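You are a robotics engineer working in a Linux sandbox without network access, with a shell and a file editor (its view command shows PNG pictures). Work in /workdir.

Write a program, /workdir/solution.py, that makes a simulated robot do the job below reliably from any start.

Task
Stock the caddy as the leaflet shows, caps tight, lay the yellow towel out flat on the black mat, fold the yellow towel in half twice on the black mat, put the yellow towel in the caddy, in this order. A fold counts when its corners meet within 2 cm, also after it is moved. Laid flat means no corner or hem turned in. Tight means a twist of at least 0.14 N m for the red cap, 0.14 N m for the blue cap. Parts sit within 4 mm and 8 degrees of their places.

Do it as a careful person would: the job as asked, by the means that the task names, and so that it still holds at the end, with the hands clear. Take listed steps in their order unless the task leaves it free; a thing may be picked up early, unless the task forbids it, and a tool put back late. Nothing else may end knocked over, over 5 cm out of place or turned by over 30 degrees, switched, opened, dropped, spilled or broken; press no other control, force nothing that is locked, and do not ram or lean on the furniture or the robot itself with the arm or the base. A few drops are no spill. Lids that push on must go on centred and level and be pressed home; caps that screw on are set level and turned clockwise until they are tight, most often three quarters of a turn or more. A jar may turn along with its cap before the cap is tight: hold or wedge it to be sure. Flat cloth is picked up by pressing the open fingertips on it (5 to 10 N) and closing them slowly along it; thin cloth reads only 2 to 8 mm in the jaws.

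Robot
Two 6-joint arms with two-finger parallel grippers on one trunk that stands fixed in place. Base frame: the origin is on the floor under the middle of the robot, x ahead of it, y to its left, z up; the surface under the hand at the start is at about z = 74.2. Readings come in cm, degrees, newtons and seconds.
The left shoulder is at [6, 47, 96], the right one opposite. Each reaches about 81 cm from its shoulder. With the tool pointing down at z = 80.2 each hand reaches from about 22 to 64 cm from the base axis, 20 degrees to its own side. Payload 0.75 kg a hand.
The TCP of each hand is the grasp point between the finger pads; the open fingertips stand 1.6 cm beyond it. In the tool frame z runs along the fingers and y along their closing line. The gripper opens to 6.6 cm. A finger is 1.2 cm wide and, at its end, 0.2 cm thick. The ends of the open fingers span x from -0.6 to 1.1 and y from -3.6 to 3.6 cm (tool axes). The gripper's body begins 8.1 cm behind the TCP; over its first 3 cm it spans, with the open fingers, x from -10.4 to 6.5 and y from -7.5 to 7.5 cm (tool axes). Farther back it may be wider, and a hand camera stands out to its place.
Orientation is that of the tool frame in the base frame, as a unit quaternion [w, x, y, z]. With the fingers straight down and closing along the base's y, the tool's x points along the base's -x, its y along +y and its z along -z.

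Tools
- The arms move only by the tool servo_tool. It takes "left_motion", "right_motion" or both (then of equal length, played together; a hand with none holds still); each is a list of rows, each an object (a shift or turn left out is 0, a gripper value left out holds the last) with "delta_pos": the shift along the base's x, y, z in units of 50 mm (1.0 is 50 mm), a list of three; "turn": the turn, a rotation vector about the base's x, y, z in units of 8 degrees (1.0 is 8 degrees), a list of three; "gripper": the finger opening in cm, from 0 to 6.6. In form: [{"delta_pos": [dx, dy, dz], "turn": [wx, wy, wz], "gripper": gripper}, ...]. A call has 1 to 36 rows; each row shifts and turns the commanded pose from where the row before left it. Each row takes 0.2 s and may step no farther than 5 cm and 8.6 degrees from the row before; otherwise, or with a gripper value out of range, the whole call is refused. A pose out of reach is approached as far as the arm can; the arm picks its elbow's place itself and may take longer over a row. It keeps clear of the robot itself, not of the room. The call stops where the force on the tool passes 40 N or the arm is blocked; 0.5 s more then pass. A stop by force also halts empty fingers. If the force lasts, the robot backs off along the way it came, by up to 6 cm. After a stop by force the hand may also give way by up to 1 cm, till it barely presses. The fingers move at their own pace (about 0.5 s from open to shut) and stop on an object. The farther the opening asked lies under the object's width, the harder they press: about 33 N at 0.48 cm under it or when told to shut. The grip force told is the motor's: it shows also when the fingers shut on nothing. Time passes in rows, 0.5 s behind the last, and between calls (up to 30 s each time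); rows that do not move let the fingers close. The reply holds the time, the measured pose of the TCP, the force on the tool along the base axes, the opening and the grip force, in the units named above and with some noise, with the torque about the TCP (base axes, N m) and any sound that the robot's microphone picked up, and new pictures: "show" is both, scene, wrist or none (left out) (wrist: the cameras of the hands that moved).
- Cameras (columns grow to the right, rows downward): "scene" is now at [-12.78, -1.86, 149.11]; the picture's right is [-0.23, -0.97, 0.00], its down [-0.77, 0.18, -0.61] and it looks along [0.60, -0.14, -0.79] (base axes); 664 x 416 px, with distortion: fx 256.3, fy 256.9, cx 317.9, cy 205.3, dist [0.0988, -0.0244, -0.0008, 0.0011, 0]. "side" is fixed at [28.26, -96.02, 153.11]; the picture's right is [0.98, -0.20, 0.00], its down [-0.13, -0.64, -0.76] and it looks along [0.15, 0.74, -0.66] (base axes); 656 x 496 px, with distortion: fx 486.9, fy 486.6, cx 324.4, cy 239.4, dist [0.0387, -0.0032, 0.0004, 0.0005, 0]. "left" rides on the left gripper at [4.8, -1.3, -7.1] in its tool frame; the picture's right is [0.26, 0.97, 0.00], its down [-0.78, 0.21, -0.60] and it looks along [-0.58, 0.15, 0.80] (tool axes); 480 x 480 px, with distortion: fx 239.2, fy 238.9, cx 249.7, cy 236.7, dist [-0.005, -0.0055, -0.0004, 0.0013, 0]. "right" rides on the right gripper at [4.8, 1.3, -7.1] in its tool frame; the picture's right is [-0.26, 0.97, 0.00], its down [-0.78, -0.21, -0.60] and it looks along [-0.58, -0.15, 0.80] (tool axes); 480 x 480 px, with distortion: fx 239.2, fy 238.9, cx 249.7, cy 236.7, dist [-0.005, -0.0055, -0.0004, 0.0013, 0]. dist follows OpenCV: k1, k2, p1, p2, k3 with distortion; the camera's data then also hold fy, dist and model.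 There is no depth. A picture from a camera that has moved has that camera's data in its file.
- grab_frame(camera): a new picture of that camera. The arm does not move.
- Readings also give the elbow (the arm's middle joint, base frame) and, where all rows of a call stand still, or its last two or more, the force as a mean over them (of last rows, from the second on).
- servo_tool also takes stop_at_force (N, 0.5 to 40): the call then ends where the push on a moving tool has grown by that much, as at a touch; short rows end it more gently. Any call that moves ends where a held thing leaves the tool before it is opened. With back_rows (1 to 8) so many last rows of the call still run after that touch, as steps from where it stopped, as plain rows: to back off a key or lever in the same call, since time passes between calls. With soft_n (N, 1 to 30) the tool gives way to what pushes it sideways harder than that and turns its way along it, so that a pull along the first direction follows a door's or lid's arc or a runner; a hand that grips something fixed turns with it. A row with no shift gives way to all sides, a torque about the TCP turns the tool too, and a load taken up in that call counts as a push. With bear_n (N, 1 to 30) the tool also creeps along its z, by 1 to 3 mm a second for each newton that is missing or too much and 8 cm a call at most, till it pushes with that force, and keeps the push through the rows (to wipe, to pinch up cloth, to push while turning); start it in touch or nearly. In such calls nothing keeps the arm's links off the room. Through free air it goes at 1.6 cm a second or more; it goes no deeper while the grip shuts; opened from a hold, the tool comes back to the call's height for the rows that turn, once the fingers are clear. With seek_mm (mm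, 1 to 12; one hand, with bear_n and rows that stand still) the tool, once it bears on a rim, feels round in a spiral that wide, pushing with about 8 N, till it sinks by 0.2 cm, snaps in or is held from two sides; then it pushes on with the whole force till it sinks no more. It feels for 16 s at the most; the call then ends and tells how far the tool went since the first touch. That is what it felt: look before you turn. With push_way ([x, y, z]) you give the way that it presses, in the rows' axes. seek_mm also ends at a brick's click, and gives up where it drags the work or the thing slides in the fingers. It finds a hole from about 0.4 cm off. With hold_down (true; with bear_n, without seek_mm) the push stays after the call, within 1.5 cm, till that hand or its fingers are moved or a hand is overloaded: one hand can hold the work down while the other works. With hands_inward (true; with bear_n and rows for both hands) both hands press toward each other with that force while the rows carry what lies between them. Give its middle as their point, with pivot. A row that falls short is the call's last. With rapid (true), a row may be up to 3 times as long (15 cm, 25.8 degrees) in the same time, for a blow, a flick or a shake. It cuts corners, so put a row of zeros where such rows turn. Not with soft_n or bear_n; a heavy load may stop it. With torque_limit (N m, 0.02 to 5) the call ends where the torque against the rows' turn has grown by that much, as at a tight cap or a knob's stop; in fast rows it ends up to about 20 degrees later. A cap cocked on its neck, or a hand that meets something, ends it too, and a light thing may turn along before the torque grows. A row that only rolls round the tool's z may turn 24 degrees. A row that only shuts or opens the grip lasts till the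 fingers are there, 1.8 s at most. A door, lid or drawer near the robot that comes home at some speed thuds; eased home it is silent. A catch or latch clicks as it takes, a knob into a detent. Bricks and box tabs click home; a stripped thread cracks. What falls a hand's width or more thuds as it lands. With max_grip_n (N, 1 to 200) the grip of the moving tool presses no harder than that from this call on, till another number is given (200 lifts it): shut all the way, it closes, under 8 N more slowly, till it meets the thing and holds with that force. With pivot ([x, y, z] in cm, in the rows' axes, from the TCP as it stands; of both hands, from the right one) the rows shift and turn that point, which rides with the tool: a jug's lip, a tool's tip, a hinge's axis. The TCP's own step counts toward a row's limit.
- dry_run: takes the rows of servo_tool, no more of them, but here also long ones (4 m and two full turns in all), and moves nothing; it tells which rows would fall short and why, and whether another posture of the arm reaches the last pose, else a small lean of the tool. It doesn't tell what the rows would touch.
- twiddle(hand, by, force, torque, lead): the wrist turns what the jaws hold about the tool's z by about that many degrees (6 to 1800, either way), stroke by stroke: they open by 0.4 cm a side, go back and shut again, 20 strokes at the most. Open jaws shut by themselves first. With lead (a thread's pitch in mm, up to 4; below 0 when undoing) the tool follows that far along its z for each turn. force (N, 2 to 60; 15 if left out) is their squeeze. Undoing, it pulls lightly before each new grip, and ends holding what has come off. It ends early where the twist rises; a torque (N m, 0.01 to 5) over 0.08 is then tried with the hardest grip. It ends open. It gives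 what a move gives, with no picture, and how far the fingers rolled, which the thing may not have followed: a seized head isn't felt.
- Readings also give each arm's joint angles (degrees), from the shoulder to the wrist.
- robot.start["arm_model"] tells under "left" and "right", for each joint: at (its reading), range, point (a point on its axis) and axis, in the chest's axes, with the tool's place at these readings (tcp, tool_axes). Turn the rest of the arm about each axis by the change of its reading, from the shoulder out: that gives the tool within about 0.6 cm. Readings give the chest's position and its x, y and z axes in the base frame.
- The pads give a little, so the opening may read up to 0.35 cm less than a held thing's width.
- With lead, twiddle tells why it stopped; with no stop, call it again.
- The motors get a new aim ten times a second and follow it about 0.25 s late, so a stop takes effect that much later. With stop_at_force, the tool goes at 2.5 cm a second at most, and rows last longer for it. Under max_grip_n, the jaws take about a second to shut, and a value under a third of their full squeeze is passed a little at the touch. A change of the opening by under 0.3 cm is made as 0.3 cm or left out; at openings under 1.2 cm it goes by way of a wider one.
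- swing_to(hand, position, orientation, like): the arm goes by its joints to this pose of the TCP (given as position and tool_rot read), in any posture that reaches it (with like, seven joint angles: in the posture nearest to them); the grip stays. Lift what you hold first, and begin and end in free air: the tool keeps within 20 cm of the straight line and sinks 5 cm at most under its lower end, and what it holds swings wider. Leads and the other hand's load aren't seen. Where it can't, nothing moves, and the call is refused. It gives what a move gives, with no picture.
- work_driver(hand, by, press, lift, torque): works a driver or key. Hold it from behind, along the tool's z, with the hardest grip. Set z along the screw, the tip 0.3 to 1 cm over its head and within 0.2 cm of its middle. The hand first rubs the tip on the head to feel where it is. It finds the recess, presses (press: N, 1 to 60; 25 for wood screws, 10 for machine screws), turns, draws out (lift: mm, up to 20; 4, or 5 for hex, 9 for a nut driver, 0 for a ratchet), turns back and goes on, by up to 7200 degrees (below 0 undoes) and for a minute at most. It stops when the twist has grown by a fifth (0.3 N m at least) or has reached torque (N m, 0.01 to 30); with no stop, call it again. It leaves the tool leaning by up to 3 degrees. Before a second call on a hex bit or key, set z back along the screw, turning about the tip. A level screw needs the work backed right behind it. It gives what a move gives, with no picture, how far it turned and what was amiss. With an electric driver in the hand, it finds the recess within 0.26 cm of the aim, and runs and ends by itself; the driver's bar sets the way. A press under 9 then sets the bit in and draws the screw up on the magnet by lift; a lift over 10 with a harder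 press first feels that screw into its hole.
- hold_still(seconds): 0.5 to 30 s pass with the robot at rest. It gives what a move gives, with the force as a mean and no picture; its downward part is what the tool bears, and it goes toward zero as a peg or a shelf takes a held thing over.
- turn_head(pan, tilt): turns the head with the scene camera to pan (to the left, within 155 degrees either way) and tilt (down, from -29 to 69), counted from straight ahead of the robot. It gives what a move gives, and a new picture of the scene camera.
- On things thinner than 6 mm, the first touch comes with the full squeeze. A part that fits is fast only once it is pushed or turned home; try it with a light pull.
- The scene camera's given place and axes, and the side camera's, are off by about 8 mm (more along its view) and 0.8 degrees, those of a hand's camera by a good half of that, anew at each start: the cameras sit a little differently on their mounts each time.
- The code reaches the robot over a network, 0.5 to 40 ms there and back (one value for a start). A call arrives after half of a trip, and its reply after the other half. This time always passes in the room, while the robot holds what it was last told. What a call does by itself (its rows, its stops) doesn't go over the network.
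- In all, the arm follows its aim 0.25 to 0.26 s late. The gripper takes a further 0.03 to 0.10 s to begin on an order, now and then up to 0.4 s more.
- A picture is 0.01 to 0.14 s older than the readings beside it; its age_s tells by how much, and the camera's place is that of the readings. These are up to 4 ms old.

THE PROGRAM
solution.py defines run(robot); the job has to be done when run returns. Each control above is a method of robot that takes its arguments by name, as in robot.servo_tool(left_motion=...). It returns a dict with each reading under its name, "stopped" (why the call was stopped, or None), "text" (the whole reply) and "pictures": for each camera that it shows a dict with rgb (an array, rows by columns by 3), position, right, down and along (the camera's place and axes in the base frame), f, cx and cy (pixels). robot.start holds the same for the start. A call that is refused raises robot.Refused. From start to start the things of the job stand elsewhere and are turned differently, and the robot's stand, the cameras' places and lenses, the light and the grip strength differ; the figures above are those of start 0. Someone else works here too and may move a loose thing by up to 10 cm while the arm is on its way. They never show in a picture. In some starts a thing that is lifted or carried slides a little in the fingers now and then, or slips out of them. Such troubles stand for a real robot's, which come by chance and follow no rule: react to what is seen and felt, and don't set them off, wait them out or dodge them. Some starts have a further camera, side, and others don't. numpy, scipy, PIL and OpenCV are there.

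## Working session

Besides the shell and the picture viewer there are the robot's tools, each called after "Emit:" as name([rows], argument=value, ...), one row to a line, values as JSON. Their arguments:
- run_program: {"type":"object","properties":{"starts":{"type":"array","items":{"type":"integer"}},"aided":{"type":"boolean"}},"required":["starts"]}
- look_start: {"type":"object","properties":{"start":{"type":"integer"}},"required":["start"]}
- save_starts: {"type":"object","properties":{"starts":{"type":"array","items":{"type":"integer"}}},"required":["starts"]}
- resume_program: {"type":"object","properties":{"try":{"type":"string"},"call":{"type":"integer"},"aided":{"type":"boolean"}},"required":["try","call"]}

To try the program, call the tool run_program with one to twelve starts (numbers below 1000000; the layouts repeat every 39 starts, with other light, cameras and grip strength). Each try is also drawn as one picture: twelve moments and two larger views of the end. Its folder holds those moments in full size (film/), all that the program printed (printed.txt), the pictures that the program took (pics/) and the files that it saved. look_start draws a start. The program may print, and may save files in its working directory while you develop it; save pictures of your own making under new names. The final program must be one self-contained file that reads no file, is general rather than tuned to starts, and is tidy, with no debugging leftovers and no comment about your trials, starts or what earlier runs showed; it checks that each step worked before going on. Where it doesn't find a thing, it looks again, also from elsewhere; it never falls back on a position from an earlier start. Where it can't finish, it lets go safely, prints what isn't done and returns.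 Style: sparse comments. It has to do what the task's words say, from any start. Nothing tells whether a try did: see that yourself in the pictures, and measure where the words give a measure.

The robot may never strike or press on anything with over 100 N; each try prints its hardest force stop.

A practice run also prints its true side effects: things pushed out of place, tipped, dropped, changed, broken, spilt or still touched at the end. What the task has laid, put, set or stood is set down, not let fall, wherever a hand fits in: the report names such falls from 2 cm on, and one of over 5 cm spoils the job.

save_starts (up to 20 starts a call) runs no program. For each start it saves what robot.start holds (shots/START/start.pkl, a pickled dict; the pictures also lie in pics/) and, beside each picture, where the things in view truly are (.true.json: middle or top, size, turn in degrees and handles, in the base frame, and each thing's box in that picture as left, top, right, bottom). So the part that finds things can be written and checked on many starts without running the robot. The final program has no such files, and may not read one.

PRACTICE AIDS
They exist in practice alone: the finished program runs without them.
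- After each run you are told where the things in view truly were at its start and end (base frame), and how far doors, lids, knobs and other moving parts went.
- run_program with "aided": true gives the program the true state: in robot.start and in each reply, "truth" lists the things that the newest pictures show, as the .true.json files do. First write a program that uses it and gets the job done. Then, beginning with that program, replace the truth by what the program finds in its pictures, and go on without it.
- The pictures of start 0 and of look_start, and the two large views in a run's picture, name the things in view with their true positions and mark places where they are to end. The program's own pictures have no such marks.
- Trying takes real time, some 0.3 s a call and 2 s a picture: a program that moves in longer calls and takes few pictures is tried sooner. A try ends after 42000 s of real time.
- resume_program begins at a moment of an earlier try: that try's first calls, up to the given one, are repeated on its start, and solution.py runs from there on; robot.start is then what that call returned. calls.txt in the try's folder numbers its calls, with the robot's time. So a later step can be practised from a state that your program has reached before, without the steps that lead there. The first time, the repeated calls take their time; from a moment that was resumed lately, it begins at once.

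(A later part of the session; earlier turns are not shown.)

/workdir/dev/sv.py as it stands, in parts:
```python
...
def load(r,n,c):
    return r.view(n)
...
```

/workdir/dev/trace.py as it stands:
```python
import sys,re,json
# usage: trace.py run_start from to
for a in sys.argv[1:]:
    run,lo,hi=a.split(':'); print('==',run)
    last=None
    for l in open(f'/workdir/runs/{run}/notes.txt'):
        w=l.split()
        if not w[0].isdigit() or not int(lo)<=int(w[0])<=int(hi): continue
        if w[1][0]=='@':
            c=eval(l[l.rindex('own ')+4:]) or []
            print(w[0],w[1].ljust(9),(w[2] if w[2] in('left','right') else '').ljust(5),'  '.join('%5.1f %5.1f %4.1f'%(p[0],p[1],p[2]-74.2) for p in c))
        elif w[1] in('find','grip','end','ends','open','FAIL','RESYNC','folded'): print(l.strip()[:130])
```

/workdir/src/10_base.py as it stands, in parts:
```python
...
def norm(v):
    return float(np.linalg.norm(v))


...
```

View /workdir/v/a.png

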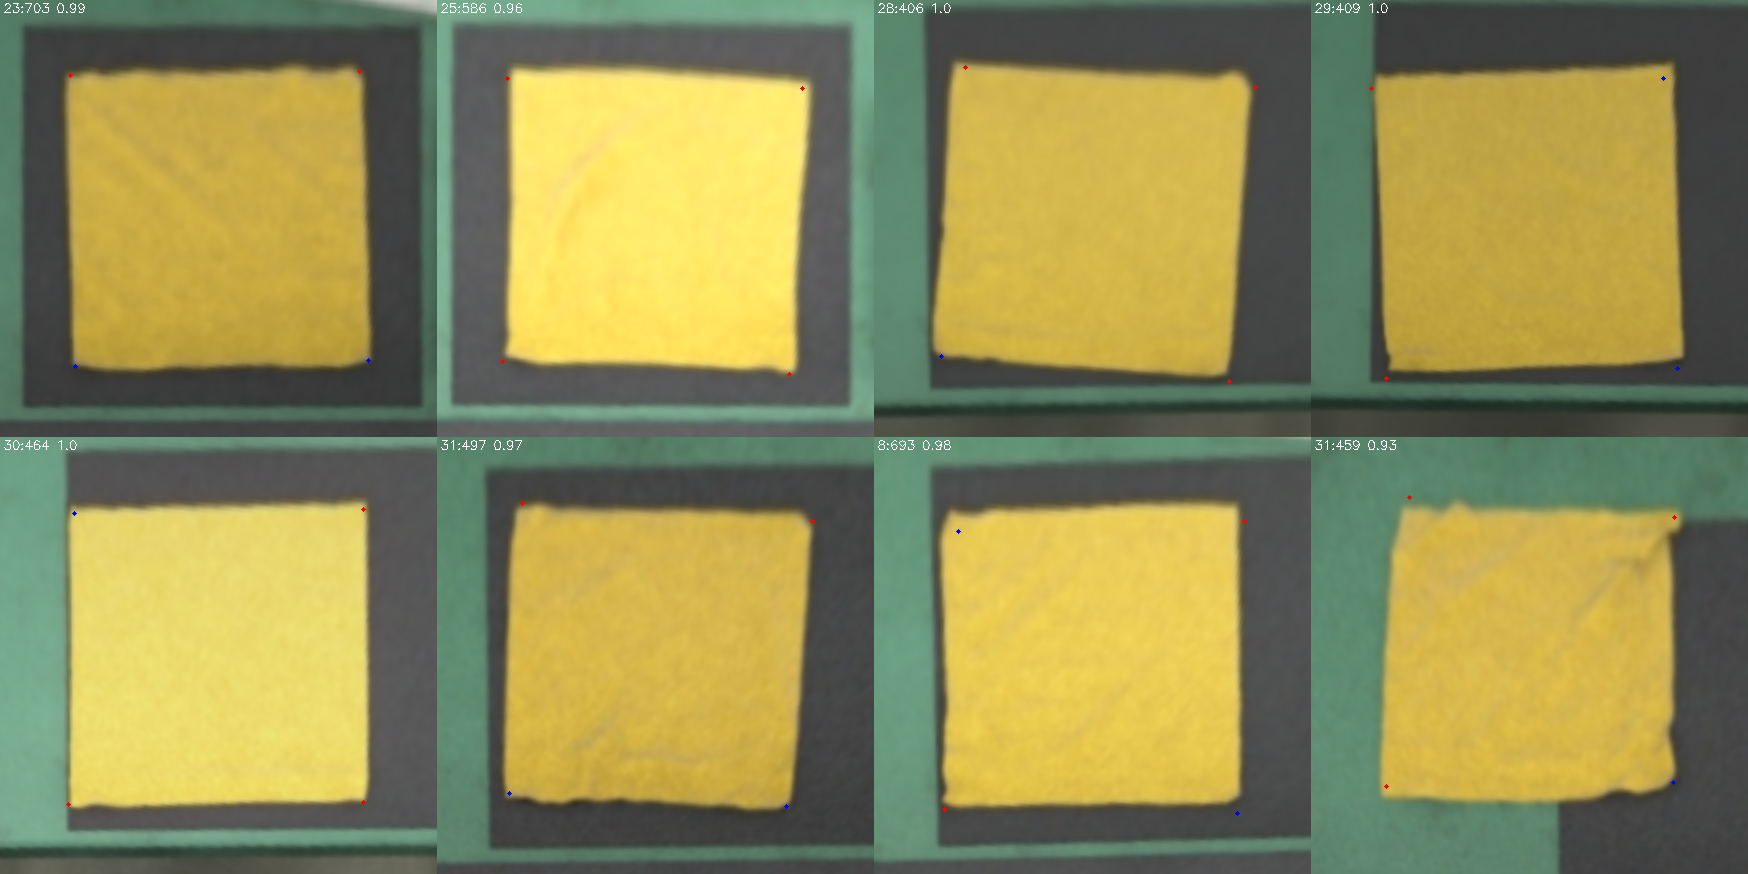

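```bash
cd /workdir && python3 - <<'EOF'
import numpy as np,re
for s in (23,25,29,30,31,8,28):
    out=[]
    for l in open(f'runs/038_start{s}/notes.txt'):
        w=l.split()
        if w[1:2]==['inspect']:
            p=np.array([float(w[3][1:]),float(w[4])]); C=np.array(eval(l[l.rindex('own ')+4:]))
            d=np.linalg.norm(C[:,:2]-p,axis=1); k=d.argmin()
            out.append('%s%s%s g%.1f a%d t%.1f/%.1f'%(w[0],'F' if p[0]>48 else 'N',w[2][0],float(w[6]),float(w[7]),d[k],C[k,2]-74.2))
        elif w[1:2]==['state']: out.append('\n  ST%s %s:'%(w[0],w[2]))
        elif w[1:2]==['tidied']: out.append('=> '+w[2]+' '+w[w.index('open')+1])
    print(s,' | '.join(out))
EOF
```

```text
23 
  ST275 253.44: | 
  ST370 805.69: | 
  ST508 852.94: | 
  ST605 962.25: | 607Fl g0.0 a91 t1.4/2.2 | 608Fr g0.8 a116 t3.4/3.1 | 620Fr g1.2 a136 t1.6/-0.1 | 632Fr g1.5 a139 t2.1/-0.1 | 634Nl g0.9 a111 t1.2/0.7 | 635Nr g1.3 a134 t1.6/1.8 | 650Nl g0.2 a102 t0.5/0.5 | 651Nr g0.8 a129 t0.9/1.5 | => False 0.97 | 
  ST683 1083.56: | 685Fl g0.3 a109 t0.6/0.4 | 686Fr g0.6 a125 t0.3/0.1 | 688Nl g0.8 a123 t1.1/1.7 | 689Nr g0.4 a114 t0.7/1.2 | 701Nl g0.4 a108 t0.6/1.3 | => True 0.99
25 
  ST268 207.06: | 
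  ST366 1050.12: | 368Fl g0.5 a107 t0.7/0.4 | 369Fr g2.5 a68 t3.4/3.0 | 381Fr g0.6 a75 t1.2/1.7 | 383Nl g0.3 a103 t0.6/2.5 | 384Nr g0.7 a110 t0.7/0.9 | => False 0.97 | 
  ST415 1060.44: | 417Fl g0.3 a113 t0.8/-0.1 | 418Fr g0.3 a94 t1.1/0.6 | 420Nl g0.4 a108 t0.6/0.0 | 421Nr g2.2 a118 t2.6/0.1 | 433Nr g1.6 a123 t3.6/0.1 | 445Nr g1.9 a129 t3.8/0.1 | => False 0.97 | 
  ST477 1072.00: | 479Fl g0.3 a114 t0.9/0.2 | 480Fr g2.3 a156 t5.1/1.6 | 492Fr g0.9 a122 t2.8/2.4 | 494Nl g0.3 a107 t0.5/0.6 | 495Nr g0.2 a96 t0.7/0.1 | => False 0.97 | 
  ST526 1094.75: | 528Fl g0.2 a108 t1.0/0.6 | 529Fr g0.3 a102 t1.1/1.1 | 531Nl g0.4 a107 t0.5/-0.1 | 532Nr g0.2 a98 t0.8/0.1 | => True 0.99 | 
  ST566 1044.12: | 568Fl g0.3 a105 t1.3/0.6 | 569Fr g0.5 a108 t1.1/0.2 | 571Nl g0.4 a104 t0.4/0.6 | 572Nr g1.1 a129 t1.2/0.1 | 584Nr g0.0 a99 t0.6/0.1 | => True 0.96
29 
  ST240 226.06: | 
  ST339 1061.44: | 341Fl g0.2 a107 t0.8/0.8 | 342Fr g0.9 a145 t2.7/0.8 | 354Fr g0.2 a114 t1.4/1.1 | 356Nl g0.8 a98 t0.4/-0.1 | 357Nr g0.2 a95 t0.7/0.3 | 369Nl g0.3 a98 t0.7/-0.1 | => True 0.98 | 
  ST401 1093.75: | 403Fl g0.3 a111 t1.2/0.7 | 404Fr g0.4 a118 t1.6/1.1 | 406Nl g0.6 a99 t0.5/0.2 | 407Nr g0.2 a102 t0.9/1.3 | => True 1.0
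30 
  ST234 206.00: | 
  ST332 1013.56: | 334Fl g0.6 a88 t1.6/0.3 | 335Fr g0.1 a105 t0.5/0.5 | 337Nl g0.7 a104 t1.4/0.4 | 338Nr g0.1 a97 t0.2/0.1 | => False 0.94 | 
  ST369 964.69: | 371Fl g0.3 a98 t2.1/1.1 | 372Fr g0.0 a94 t1.4/2.3 | 374Nl g0.5 a107 t0.4/0.3 | 375Nr g0.3 a102 t0.3/0.1 | => False 0.91 | 
  ST406 1069.12: | 408Fl g0.4 a128 t0.8/1.3 | 409Fr g0.5 a109 t0.9/1.1 | 411Nl g0.7 a118 t0.7/-0.1 | 412Nr g0.3 a104 t0.4/0.1 | => True 0.98 | 
  ST444 1082.38: | 446Fl g0.4 a108 t0.5/1.0 | 447Fr g0.4 a109 t0.6/0.9 | 449Nl g1.2 a130 t1.1/0.1 | 450Nr g0.3 a107 t0.6/0.2 | 462Nl g0.1 a99 t0.3/0.1 | => True 1.0
31 
  ST213 238.44: | 
  ST308 853.88: | 
  ST427 1015.62: | 429Fl g1.2 a117 t1.9/-0.1 | 430Fr g0.1 a95 t0.2/0.9 | 442Fl g0.9 a103 t2.1/-0.1 | 444Nl g0.3 a107 t1.1/-0.1 | 445Nr g0.8 a138 t1.9/1.9 | 457Nr g0.7 a129 t1.8/1.9 | => True 0.93 | 
  ST489 1066.19: | 491Fl g0.5 a110 t0.8/0.1 | 492Fr g0.7 a131 t0.5/0.1 | 494Nl g0.4 a106 t1.3/1.0 | 495Nr g0.6 a118 t0.6/1.6 | => True 0.97
8 
  ST256 208.94: | 
  ST354 832.56: | 
  ST473 991.88: | 475Fl g1.9 a104 t3.8/1.0 | 476Fr g0.3 a52 t1.6/0.8 | 488Fl g0.8 a112 t2.0/1.3 | 490Nl g0.2 a100 t0.3/0.2 | 491Nr g1.1 a125 t1.2/1.1 | 503Nr g1.0 a135 t0.3/1.5 | => False 0.93 | 
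  ST535 1061.88: | 537Fl g0.1 a105 t1.0/0.7 | 538Fr g0.6 a116 t1.8/0.1 | 540Nl g2.1 a138 t3.4/-0.1 | 541Nr g0.3 a108 t1.2/0.6 | 553Nl g1.4 a119 t2.5/-0.1 | 565Nl g1.3 a112 t2.4/-0.1 | => False 0.99 | 
  ST596 1067.75: | 598Fl g2.2 a141 t4.2/0.6 | 599Fr g0.1 a108 t1.3/0.2 | 611Fl g1.1 a131 t2.4/1.5 | 623Fl g1.1 a112 t2.4/1.6 | 625Nl g0.2 a102 t0.4/-0.1 | 626Nr g0.5 a115 t1.3/0.7 | => True 0.98 | 
  ST669 1077.31: | 671Fl g1.3 a142 t2.7/1.9 | 672Fr g0.3 a105 t1.7/0.2 | 674Nl g0.9 a116 t0.4/1.2 | 675Nr g0.8 a135 t1.1/1.3 | 690Nl g0.2 a99 t0.4/0.7 | 691Nr g0.6 a122 t1.3/1.3 | => True 0.98
28 
  ST271 230.19: | 
  ST366 920.94: | 
  ST398 1098.44: | 400Fl g0.4 a109 t1.5/0.3 | 401Fr g0.5 a125 t0.9/0.1 | 403Nl g0.3 a108 t1.1/1.3 | 404Nr g0.6 a115 t0.7/0.8 | => True 1.0
```

```bash
cd /workdir && python3 dev/trace.py 038_start23:703:790 038_start25:586:672 038_start8:693:792 | grep -v "@shut\|@down  *left\|@freed  *left\|@anch\|@swept\|@drawn\|@lifted"
```

```text
== 038_start23
703 @survey          59.6   8.9  0.4   27.6   8.3  1.3   28.2 -23.9  1.1   60.0 -22.9  0.1
705 find square [27.18 8.58 74.40] [-0.57 0.83 0.00] -0.01 86.90
706 find square [27.47 -24.17 74.40] [-1.53 -0.17 0.00] 0.40 92.70
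715 grip [2.32 -1.12 0.00] 0.19 5.20
715 grip [2.22 1.32 0.00] 0.19 23.50
718 @hang            29.4 -23.0  2.3   30.9 -22.4 33.5   62.4 -24.1 33.0   60.2 -25.7  2.2
724 @over            30.5 -19.9  0.1   30.7  -9.0  7.1   61.9 -10.2  6.3   61.3 -17.8  1.9
725 find square [30.13 -19.97 74.40] [0.50 -3.20 0.00] -1.09 93.45
726 find square [62.47 -19.63 74.40] [0.10 -2.40 0.00] -0.37 94.67
726 ends [31.05 -17.96 74.40] [61.36 -17.71 74.40]
731 @down     right  30.4 -19.9  0.1   30.5 -17.3  2.2   62.2 -18.0  1.5   62.1 -18.7  1.0
732 open [-0.48 -0.50 0.39] [-0.08 0.02 -0.24]
735 @freed    right  30.4 -19.9  0.1   30.4 -19.2  2.0   62.1 -18.7  1.5   62.1 -18.8  1.1
746 @ironed   right  30.4 -19.9  0.1   30.6 -19.3  2.0   62.0 -18.8  1.4   62.0 -18.8  1.2
756 @ironed   right  30.4 -19.9  0.1   30.2 -19.9  1.4   62.0 -18.8  1.4   62.0 -18.8  1.2
758 @survey          30.4 -19.9  0.1   30.2 -19.9  1.4   62.0 -18.8  1.4   62.0 -18.8  1.2
758 folded 558.94 1.45 [15.52 32.53 15.27 32.52] 0.95 [30.50 -19.75] [63.00 -18.25] [62.25 -3.00] [29.75 -4.25]
760 find square [29.78 -19.73 74.40] [-0.72 0.02 0.00] -0.53 91.11
768 grip [1.70 1.79 0.00] 0.32 9.30
773 @leant    right  30.9 -18.7  3.0   31.2 -19.8  3.8   59.3 -20.1  1.3   59.8 -19.5  1.3
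775 find tip [28.75 -6.45 74.40] [-1.00 -2.20 0.00] 3.09 95.32
783 grip [2.58 -1.13 0.00] 0.19 23.00
786 @over            23.0 -18.9 10.2   23.3 -20.0 11.1   47.9 -22.7  1.3   48.5 -22.2  1.3
== 038_start25
586 @survey          58.6 -25.1  0.2   59.7   7.3  0.6   28.6   7.9  0.6   27.2 -23.7  0.1
588 find square [28.49 7.03 74.40] [-1.01 -0.22 0.00] 1.71 94.48
589 find square [27.50 -24.26 74.40] [0.00 -0.51 0.00] 0.67 99.06
598 grip [2.13 -1.15 0.00] 0.18 11.30
598 grip [2.37 1.13 0.00] 0.18 32.80
601 @hang            63.0 -21.8  3.8   31.0 -23.7  2.3   30.0 -22.7 33.5   61.0 -23.5 33.5
607 @over            64.0 -16.4  0.1   32.1 -20.2  0.1   29.7  -8.4  6.4   60.5  -9.1  5.3
608 find square [32.34 -20.86 74.40] [2.00 -3.90 0.00] 0.27 89.33
609 find square [64.46 -17.74 74.40] [2.80 -0.70 0.00] -1.11 85.13
609 ends [33.72 -18.85 74.40] [62.59 -15.89 74.40]
614 @down     right  64.0 -16.4  0.2   32.1 -20.2  0.1   32.1 -18.0  1.6   62.8 -15.4  0.6
615 open [-0.03 -0.31 0.44] [0.01 -0.05 -0.16]
618 @freed    right  64.0 -16.4  0.1   32.1 -20.2  0.1   31.6 -19.1  0.8   62.7 -15.5  0.3
629 @ironed   right  64.0 -16.4  0.1   32.1 -20.2  0.1   31.7 -19.3  0.8   63.7 -16.8  0.2
639 @ironed   right  64.0 -16.4  0.1   32.1 -20.3  0.1   31.6 -19.9  0.6   63.7 -16.8  0.2
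641 @survey          64.0 -16.4  0.1   32.1 -20.3  0.1   31.6 -19.9  0.6   63.7 -16.8  0.2
641 folded 566.12 6.42 [15.63 32.75 14.00 34.34] 1.60 [32.50 -20.50] [65.00 -16.50] [64.75 -2.50] [30.50 -5.00]
643 find square [32.13 -20.83 74.40] [-0.37 -0.33 0.00] 0.83 92.80
651 grip [1.44 1.94 0.00] 0.29 11.40
656 @leant    right  62.5 -17.2  0.1   33.2 -20.2  3.2   33.0 -20.4  3.7   62.1 -17.7  0.1
658 find tip [29.70 -7.30 74.40] [-0.80 -2.30 0.00] 8.39 99.25
666 grip [2.60 -1.25 0.00] 0.15 33.10
669 @over            50.1 -22.1  0.1   23.5 -21.4 10.5   23.3 -21.6 11.1   49.6 -22.5  0.1
== 038_start8
693 @survey          59.8 -34.6  0.3   27.6 -33.8  1.3   28.1  -1.6  0.7   58.7  -3.2  1.9
695 find square [28.37 -1.93 74.40] [-0.13 0.07 0.00] -1.61 90.83
696 find square [28.63 -34.13 74.40] [-0.87 -0.63 0.00] 0.52 94.39
705 RESYNC left stopped in row 4 (left hand): the held thing left the tool; the commanded pose is now the measured one
705 RESYNC right stopped in row 4 (left hand): the held thing left the tool; the commanded pose is now the measured one
706 grip [2.19 -1.08 0.00] 0.00 25.60
706 grip [2.23 1.12 0.00] 0.20 11.40
708 find square [28.54 -1.96 74.40] [0.17 -0.03 0.00] 0.48 85.41
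716 grip [2.88 -1.34 0.00] 0.17 33.50
719 @hang            62.4 -24.9  2.4   59.8 -26.0 34.8   28.9 -24.7 32.3   31.9 -22.8  2.5
725 @over            61.9 -21.5  0.1   60.0 -11.5  7.1   29.0 -10.2  6.2   30.6 -22.0  0.1
726 find square [31.17 -23.53 74.40] [1.25 -5.50 0.00] -1.98 71.56
727 find square [63.68 -21.27 74.40] [1.60 -3.00 0.00] -0.87 91.67
727 ends [32.55 -20.85 74.40] [62.23 -19.43 74.40]
733 @down     right  61.8 -21.5  0.1   61.1 -20.2  1.7   30.3 -20.3  1.5   30.6 -22.1  0.1
734 open [0.20 -0.39 0.78] [-0.06 0.15 -0.52]
737 @freed    right  61.4 -22.0  0.1   61.2 -20.5  1.6   29.7 -21.4  1.2   30.6 -22.1  0.1
748 @ironed   right  61.4 -22.0  0.1   61.2 -20.3  1.7   29.6 -21.4  1.1   30.6 -22.1  0.1
758 @ironed   right  61.4 -22.0  0.1   61.2 -20.3  1.7   29.7 -22.2  1.1   30.1 -22.2  0.1
760 @survey          61.4 -22.0  0.1   61.2 -20.3  1.7   29.7 -22.2  1.1   30.1 -22.2  0.1
760 folded 550.94 2.01 [15.57 32.06 14.75 33.52] 1.14 [31.50 -22.00] [63.50 -20.00] [63.50 -5.25] [30.00 -6.50]
762 find square [31.12 -21.91 74.40] [-0.38 0.09 0.00] -0.39 89.71
770 grip [1.81 1.94 0.00] 0.30 32.70
775 @leant    right  59.0 -22.9  0.1   58.2 -21.9  1.7   30.7 -23.2  5.6   31.0 -23.1  3.5
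777 find tip [28.90 -9.70 74.40] [-1.10 -3.20 0.00] 3.97 116.09
785 grip [2.59 -1.32 0.00] 0.25 6.90
788 @over            46.3 -25.8  0.1   45.1 -25.1  1.6   21.4 -23.1 13.0   21.5 -23.1 11.0
```

```bash
cd /workdir && python3 - <<'EOF'
import pickle
for run in ('038_start26','036_start13','038_start22'):
    L=pickle.load(open(f'/workdir/runs/{run}/log.pkl','rb'))
    last={}
    for i,e in enumerate(L[:135]):
        for t in e['reply'].get('truth') or []:
            if 'bottle' in t['name']:
                c=(tuple(round(x) for x in t['centre']),round(t.get('tilt')/20))
                if c!=last.get(t['name']) and i>55 and t['centre'][2]<80: print(run,i,e['call'],t['name'][:4],t['centre'],t['tilt'],t.get('yaw'),[max(x['reply'].get('clock',0) for x in L[i-3:i+1])],e['reply'].get('left_position'),e['reply'].get('right_position'))
                last[t['name']]=c
EOF
sed -n '/^60 /,/^92 /p' runs/038_start26/notes.txt | cut -c1-150; cat dev/moved.py
```

```text
038_start26 70 servo_tool blue [33.2, 0.3, 79.5] 0 -146.0 [88.4] [33.91, 0.45, 81.01] [22.37, -54.06, 106.23]
038_start26 71 servo_tool blue [33.4, 0.2, 78.5] 1 -146.0 [89.1] [34.03, 0.35, 80.03] [22.36, -54.06, 106.23]
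038_start26 75 servo_tool blue [36.3, -3.8, 78.6] 3 -142.0 [99.9] [21.02, 53.91, 106.18] [31.91, -2.14, 88.15]
038_start26 76 grab_frame blue [37.0, -4.8, 78.6] 2 -142.0 [99.9] None None
038_start26 77 servo_tool blue [40.8, -10.1, 76.6] 90 -144.0 [101.1] [21.03, 53.9, 106.19] [34.08, -0.26, 85.28]
038_start22 60 servo_tool blue [31.2, 21.8, 78.3] 0 -61.0 [77.0] [39.86, 19.05, 85.02] [22.36, -53.48, 105.87]
038_start22 79 servo_tool blue [28.2, -0.6, 79.8] 1 -82.0 [95.4] [28.14, -1.26, 81.25] [22.23, -53.43, 105.84]
038_start22 80 servo_tool blue [28.3, -0.7, 78.6] 1 -82.0 [96.1] [28.15, -1.32, 80.02] [22.23, -53.43, 105.84]
038_start22 81 servo_tool blue [28.3, -0.7, 78.5] 0 -82.0 [97.4] [28.18, -1.25, 79.91] [22.22, -53.43, 105.84]
038_start22 101 servo_tool blue [52.4, -60.3, 78.7] 0 -163.0 [122.1] [22.01, 54.18, 105.75] [52.74, -60.4, 80.03]
60 above left blue bottle coarse [-0.31 0.30 0.36] 0.92 err [0.66 -0.25 -0.36] 0.98
62 hover [0.64 -0.25 -0.33] 0.95
64 grasp [0.09 0.09 -0.01 0.00 -0.20 0.22]
67 hand left blue bottle 4.68 [0.31 0.05 5.77] [0.10 1.63] 0.83 0.83 err [0.59 -0.21 -0.18]
69 hand left blue bottle 4.68 [0.31 0.04 5.77] [-0.06 0.11] 0.87 0.87 err [0.58 -0.25 -0.06]
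71 put [0.03 -0.09 -0.08]
76 above right blue bottle coarse [0.16 -0.11 0.03] 0.97 err [-2.37 4.57 -0.33] 0.87
78 hover [-6.15 9.62 1.65] 0.02
80 above right blue bottle coarse [-0.22 -0.31 -0.01] 0.70 err [-2.05 1.82 1.71] 0.11
82 above right blue bottle coarse [0.23 0.09 0.19] 0.70 err [-2.25 0.67 1.51] 0.06
84 hover [-2.36 0.65 1.41] 0.06
86 above right blue bottle coarse [-0.02 0.09 0.27] 0.70 err [-2.00 0.68 1.43] 0.08
88 hover [-2.36 0.59 1.35] 0.07
88 FAIL the blue bottle won't stay put
91 survey blue bottle [15.20 -51.10 1.70] 0.69
91 survey red cap [0.20 -0.30 0.00] 0.96
91 survey blue cap [0.40 -0.40 0.00] 0.96
94 above right blue bottle coarse [-0.08 -0.09 0.34] 0.53 err [16.03 -52.51 1.36] 0.23
96 hover [16.04 -52.46 1.47] 0.27
98 above right blue bottle coarse [-0.27 -0.14 0.06] 0.56 err [15.97 -52.46 1.64] 0.17
100 hover [15.93 -52.41 1.98] 0.23
102 above right blue bottle coarse [-0.19 -0.06 0.14] 0.66 err [15.89 -45.54 1.56] 0.17
104 above right blue bottle coarse [0.14 -0.63 0.20] 0.67 err [12.06 -50.47 1.50] 0.14
104 FAIL the blue bottle won't stay put
107 survey blue bottle [15.20 -51.10 1.70] 0.69
107 survey red cap [0.20 -0.30 0.00] 0.96
107 survey blue cap [0.40 -0.40 0.00] 0.96
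110 above right blue bottle coarse [-0.19 -0.37 0.32] 0.55 err [16.39 -52.48 1.38] 0.18
112 hover [16.21 -52.55 1.48] 0.20
114 above right blue bottle coarse [0.12 -0.02 0.04] 0.67 err [15.83 -45.58 1.66] 0.20
116 above right blue bottle coarse [0.13 -0.64 0.08] 0.76 err [12.07 -50.46 1.62] 0.14
118 above right blue bottle coarse [0.11 -0.01 0.25] 0.58 err [15.34 -52.59 1.45] 0.10
118 FAIL the blue bottle won't stay put
121 survey blue bottle [15.20 -51.10 1.70] 0.69
121 survey red cap [0.20 -0.30 0.00] 0.96
121 survey blue cap [0.40 -0.40 0.00] 0.96
124 above right blue bottle coarse [0.12 -0.36 0.21] 0.54 err [16.08 -52.49 1.49] 0.14
126 hover [15.92 -52.37 2.01] 0.25
128 above right blue bottle coarse [0.22 -0.02 0.17] 0.69 err [15.98 -45.58 1.53] 0.17
130 above right blue bottle coarse [0.34 -0.19 -0.12] 0.52 err [16.86 -45.91 1.82] 0.14
132 hover [17.06 -46.05 1.98] 0.11
134 above right blue bottle coarse [0.23 0.13 0.07] 0.54 err [16.72 -45.98 1.63] 0.11
136 hover [16.78 -46.33 1.73] 0.11
136 FAIL the blue bottle won't stay put
139 survey blue bottle [15.20 -51.10 1.70] 0.69
139 survey red cap [0.20 -0.30 0.00] 0.96
139 survey blue cap [0.40 -0.40 0.00] 0.96
import pickle,sys,numpy as np
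for run in sys.argv[1:]:
    try: L=pickle.load(open(f'/workdir/runs/{run}/log.pkl','rb'))
    except Exception: continue
    T={};H={};t=0;W={};held={}
    for i,e in enumerate(L):
        r=e['reply']
        for a in('left','right'):
            if r.get(a+'_position') is not None: H[a]=np.array(r[a+'_position']);W[a]=r[a+'_grip_width']; t=r['clock']
        for n,(j,o) in T.items():
            c=np.array(o.get('centre',o.get('top')))
            rad=25 if 'towel' in n else 6
            if any(np.linalg.norm(H[a]-c)<rad and W[a]<5.5 for a in H): held[n]=i
        for o in r.get('truth') or []:
            n=o['name']; c=np.array(o.get('centre',o.get('top')))
            if n=='caddy' and 'top' not in o: continue
            if n in T:
                j,p=T[n]; c0=np.array(p.get('centre',p.get('top')))
                if np.linalg.norm(c-c0)>1.0 and held.get(n,-1)<j and c0[2]<79.1 and c[2]<79.1: print(run,n,'calls',j,i,'t',t,c0,'->',c,'tilt',o.get('tilt'),'hands',H['left'].round(),H['right'].round())
            T[n]=(i,o)
```

```bash
cd /workdir && wc -l src/*.py && ls dev
```

```text
  131 src/10_base.py
  289 src/20_vision.py
  241 src/30_rig.py
  268 src/40_parts.py
  633 src/50_cloth.py
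   30 src/90_main.py
 1592 total
base0.py
build.sh
cal.py
cal2.py
cam.py
capturn.py
cl0.py
cloth_v1.py
cloth_v2.py
cloth_v3.py
cloth_v4.py
cloth_v5.py
cloth_v6.py
cloth_v7.py
cloth_v8.py
cloth_v9.py
cr.py
e1.py
e10.py
e11.py
e12.py
e13.py
e14.py
e15.py
e16.py
e17.py
e2.py
e3.py
e4.py
e5.py
e6.py
e7.py
e8.py
e9.py
ed.py
exp2.py
exp3.py
fing.py
foot.py
fz.py
geo.py
lg.py
lib.py
m_cap.py
mk.py
mke.py
mock.py
mont.py
moved.py
res.sh
sol_036.py
stiff.py
sv.py
t1.py
t10.py
t11.py
t12.py
t2.py
t20.py
t3.py
t37.py
t4.py
t40.py
t41.py
t5.py
t6.py
t7.py
t8.py
t9.py
table.py
tm.py
top.py
trace.py
tx.py
wv.py
```

```bash
cd /workdir && cat src/10_base.py src/90_main.py
```

```text
"""Stocks the caddy, then lays out, folds and stows the towel. Centimetres, degrees, newtons."""
import math
from collections import namedtuple
from contextlib import suppress

import cv2
import numpy as np
from scipy.ndimage import map_coordinates
from scipy.optimize import least_squares
from scipy.spatial.transform import Rotation

TABLE, MAT_TOP, CADDY_TOP, CADDY_FLOOR = 74.0, 74.2, 77.65, 74.4
MAT_SIZE = (42.0, 44.0)
RING_INNER, RING_OUTER, RING_SPACING, RINGS_TO_BAY = 2.514, 3.175, 11.58, 14.47
BOTTLE_RADIUS, NECK_RADIUS, MOUTH_RADIUS = 2.4, 1.7, 1.45
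BOTTLE_HEIGHT, SHOULDER_HEIGHT, LABEL_HEIGHT = 8.6, 6.3, 5.85
CAP_RADIUS, CAP_HEIGHT = 2.1, 1.6
COLOURS = ("red", "blue")

UPPER_ARM, FOREARM, HAND, UPPER_ARM_BEND = 30.58, 30.0, 19.97, 11.25
FULL_REACH, WIDE_OPEN = 79.0, 6.6
JOINT_SLACK = np.array([0.15, 0.9, 0.6, 0.0, 0.3, 0.1])
UP = np.array([0.0, 0.0, 1.0])
DOWN = [0, 0, -1]
TIP = np.array([0.3, 0.0, 1.6])
# One finger's outline as its camera sees it: tool frame, y counted from the pad.
FINGER = np.array([[1.264, 1.41, -1.0], [0.827, 0.016, 1.6], [-0.211, 0.0, 1.6], [-1.109, 0.24, -1.0]])
# The gripper's body and rail (tool frame), and the edge (x, z) of the robot's platform that they must stay clear of.
BODY = np.array([[x, y, z] for x, z in ((-10.4, -8.1), (6.5, -8.1), (0, -5.1)) for y in (-7.5, 7.5)])
PLATFORM = (19.0, 82.0)


class Failure(Exception):
    """A step did not work."""


# ---------------------------------------------------------------- geometry

def vec(*values):
    return np.array(values, float)


def norm(v):
    return float(np.linalg.norm(v))


def unit(v):
    return np.asarray(v, float) / max(norm(v), 1e-9)


def at_height(point, z):
    return vec(point[0], point[1], z)


def span(a, b):
    return math.hypot(a[0] - b[0], a[1] - b[1])


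def heading(angle):
    return vec(math.cos(math.radians(angle)), math.sin(math.radians(angle)), 0)


def bearing(v):
    return math.degrees(math.atan2(v[1], v[0]))


def wrap(angle, period=360.0):
    return (angle + period / 2) % period - period / 2


def rot(x, y, z):
    return Rotation.from_rotvec([x, y, z], degrees=True).as_matrix()


def rotvec(matrix):
    return Rotation.from_matrix(matrix).as_rotvec(degrees=True)


def ramp(value, low, high):
    return np.clip((value - low) / (high - low), 0, 1)


def tool(yaw, lean=0.0):
    """Fingers down, their tips swung out by `lean` toward `yaw`; they close across that way."""
    return rot(0, 0, yaw) @ rot(0, -lean, 0) @ np.diag([-1.0, 1.0, -1.0])


def circle(radius, z=0.0, count=48):
    a = np.linspace(0, 2 * np.pi, count, endpoint=False)
    return np.column_stack([radius * np.cos(a), radius * np.sin(a), np.full(count, z)])


def line(a, b, count, margin=0.04):
    return np.asarray(a, float) + np.subtract(b, a) * np.linspace(margin, 1 - margin, count)[:, None]


class Pose(namedtuple("Pose", "p R")):
    def at(self, local):
        return self.p + np.asarray(local) @ self.R.T

    def local(self, point):
        return (np.asarray(point) - self.p) @ self.R

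    def carry(self, other):
        return Pose(self.at(other.p), self.R @ other.R)

    def relative(self, other):
        return Pose(self.local(other.p), self.R.T @ other.R)

    def shifted(self, shift):
        return Pose(self.p + shift, self.R)

    def raised(self, rise):
        return self.shifted(rise * UP)

    def nudged(self, change):
        return Pose(self.p + change[:3], rot(*change[3:]) @ self.R)

    def to(self, other):
        return np.r_[other.p - self.p, rotvec(other.R @ self.R.T)]


def placing(local, point, R):
    """The pose with axes R that brings its own point `local` to `point`."""
    return Pose(point - R @ local, R)


def upright(point, yaw=0.0):
    return Pose(np.asarray(point, float), rot(0, 0, yaw))


# ---------------------------------------------------------------- the job

def fold_and_stow(folder, stocker):
    for tries_left in range(OPT["tries"])[::-1]:
        try:
            folder.fold_once(*folder.flatten())
            folder.fold_again(*folder.folded((TOWEL / 2, TOWEL)))
            folder.stow(*folder.folded((TOWEL / 2, TOWEL / 2)), stocker.bay())
            return
        except Failure as failure:
            note("FAIL", failure)  #dbg
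            folder.drop()
            if not tries_left:
                raise


def run(robot):
    rig, undone = Rig(robot), ["stocking the caddy", "laying out, folding and stowing the towel"]
    try:
        mat = rig.calibrate()
        choose(rig)  #dbg
        stocker = Stocker(rig, mat)
        stocker.stock()
        undone.pop(0)
        fold_and_stow(Folder(rig, mat), stocker)
        print("Done.")
    except (Failure, robot.Refused) as failure:
        print(f"Not done: {', '.join(undone)} ({failure}).")
    with suppress(Failure, robot.Refused):
        rig.park(*rig.arms)
```

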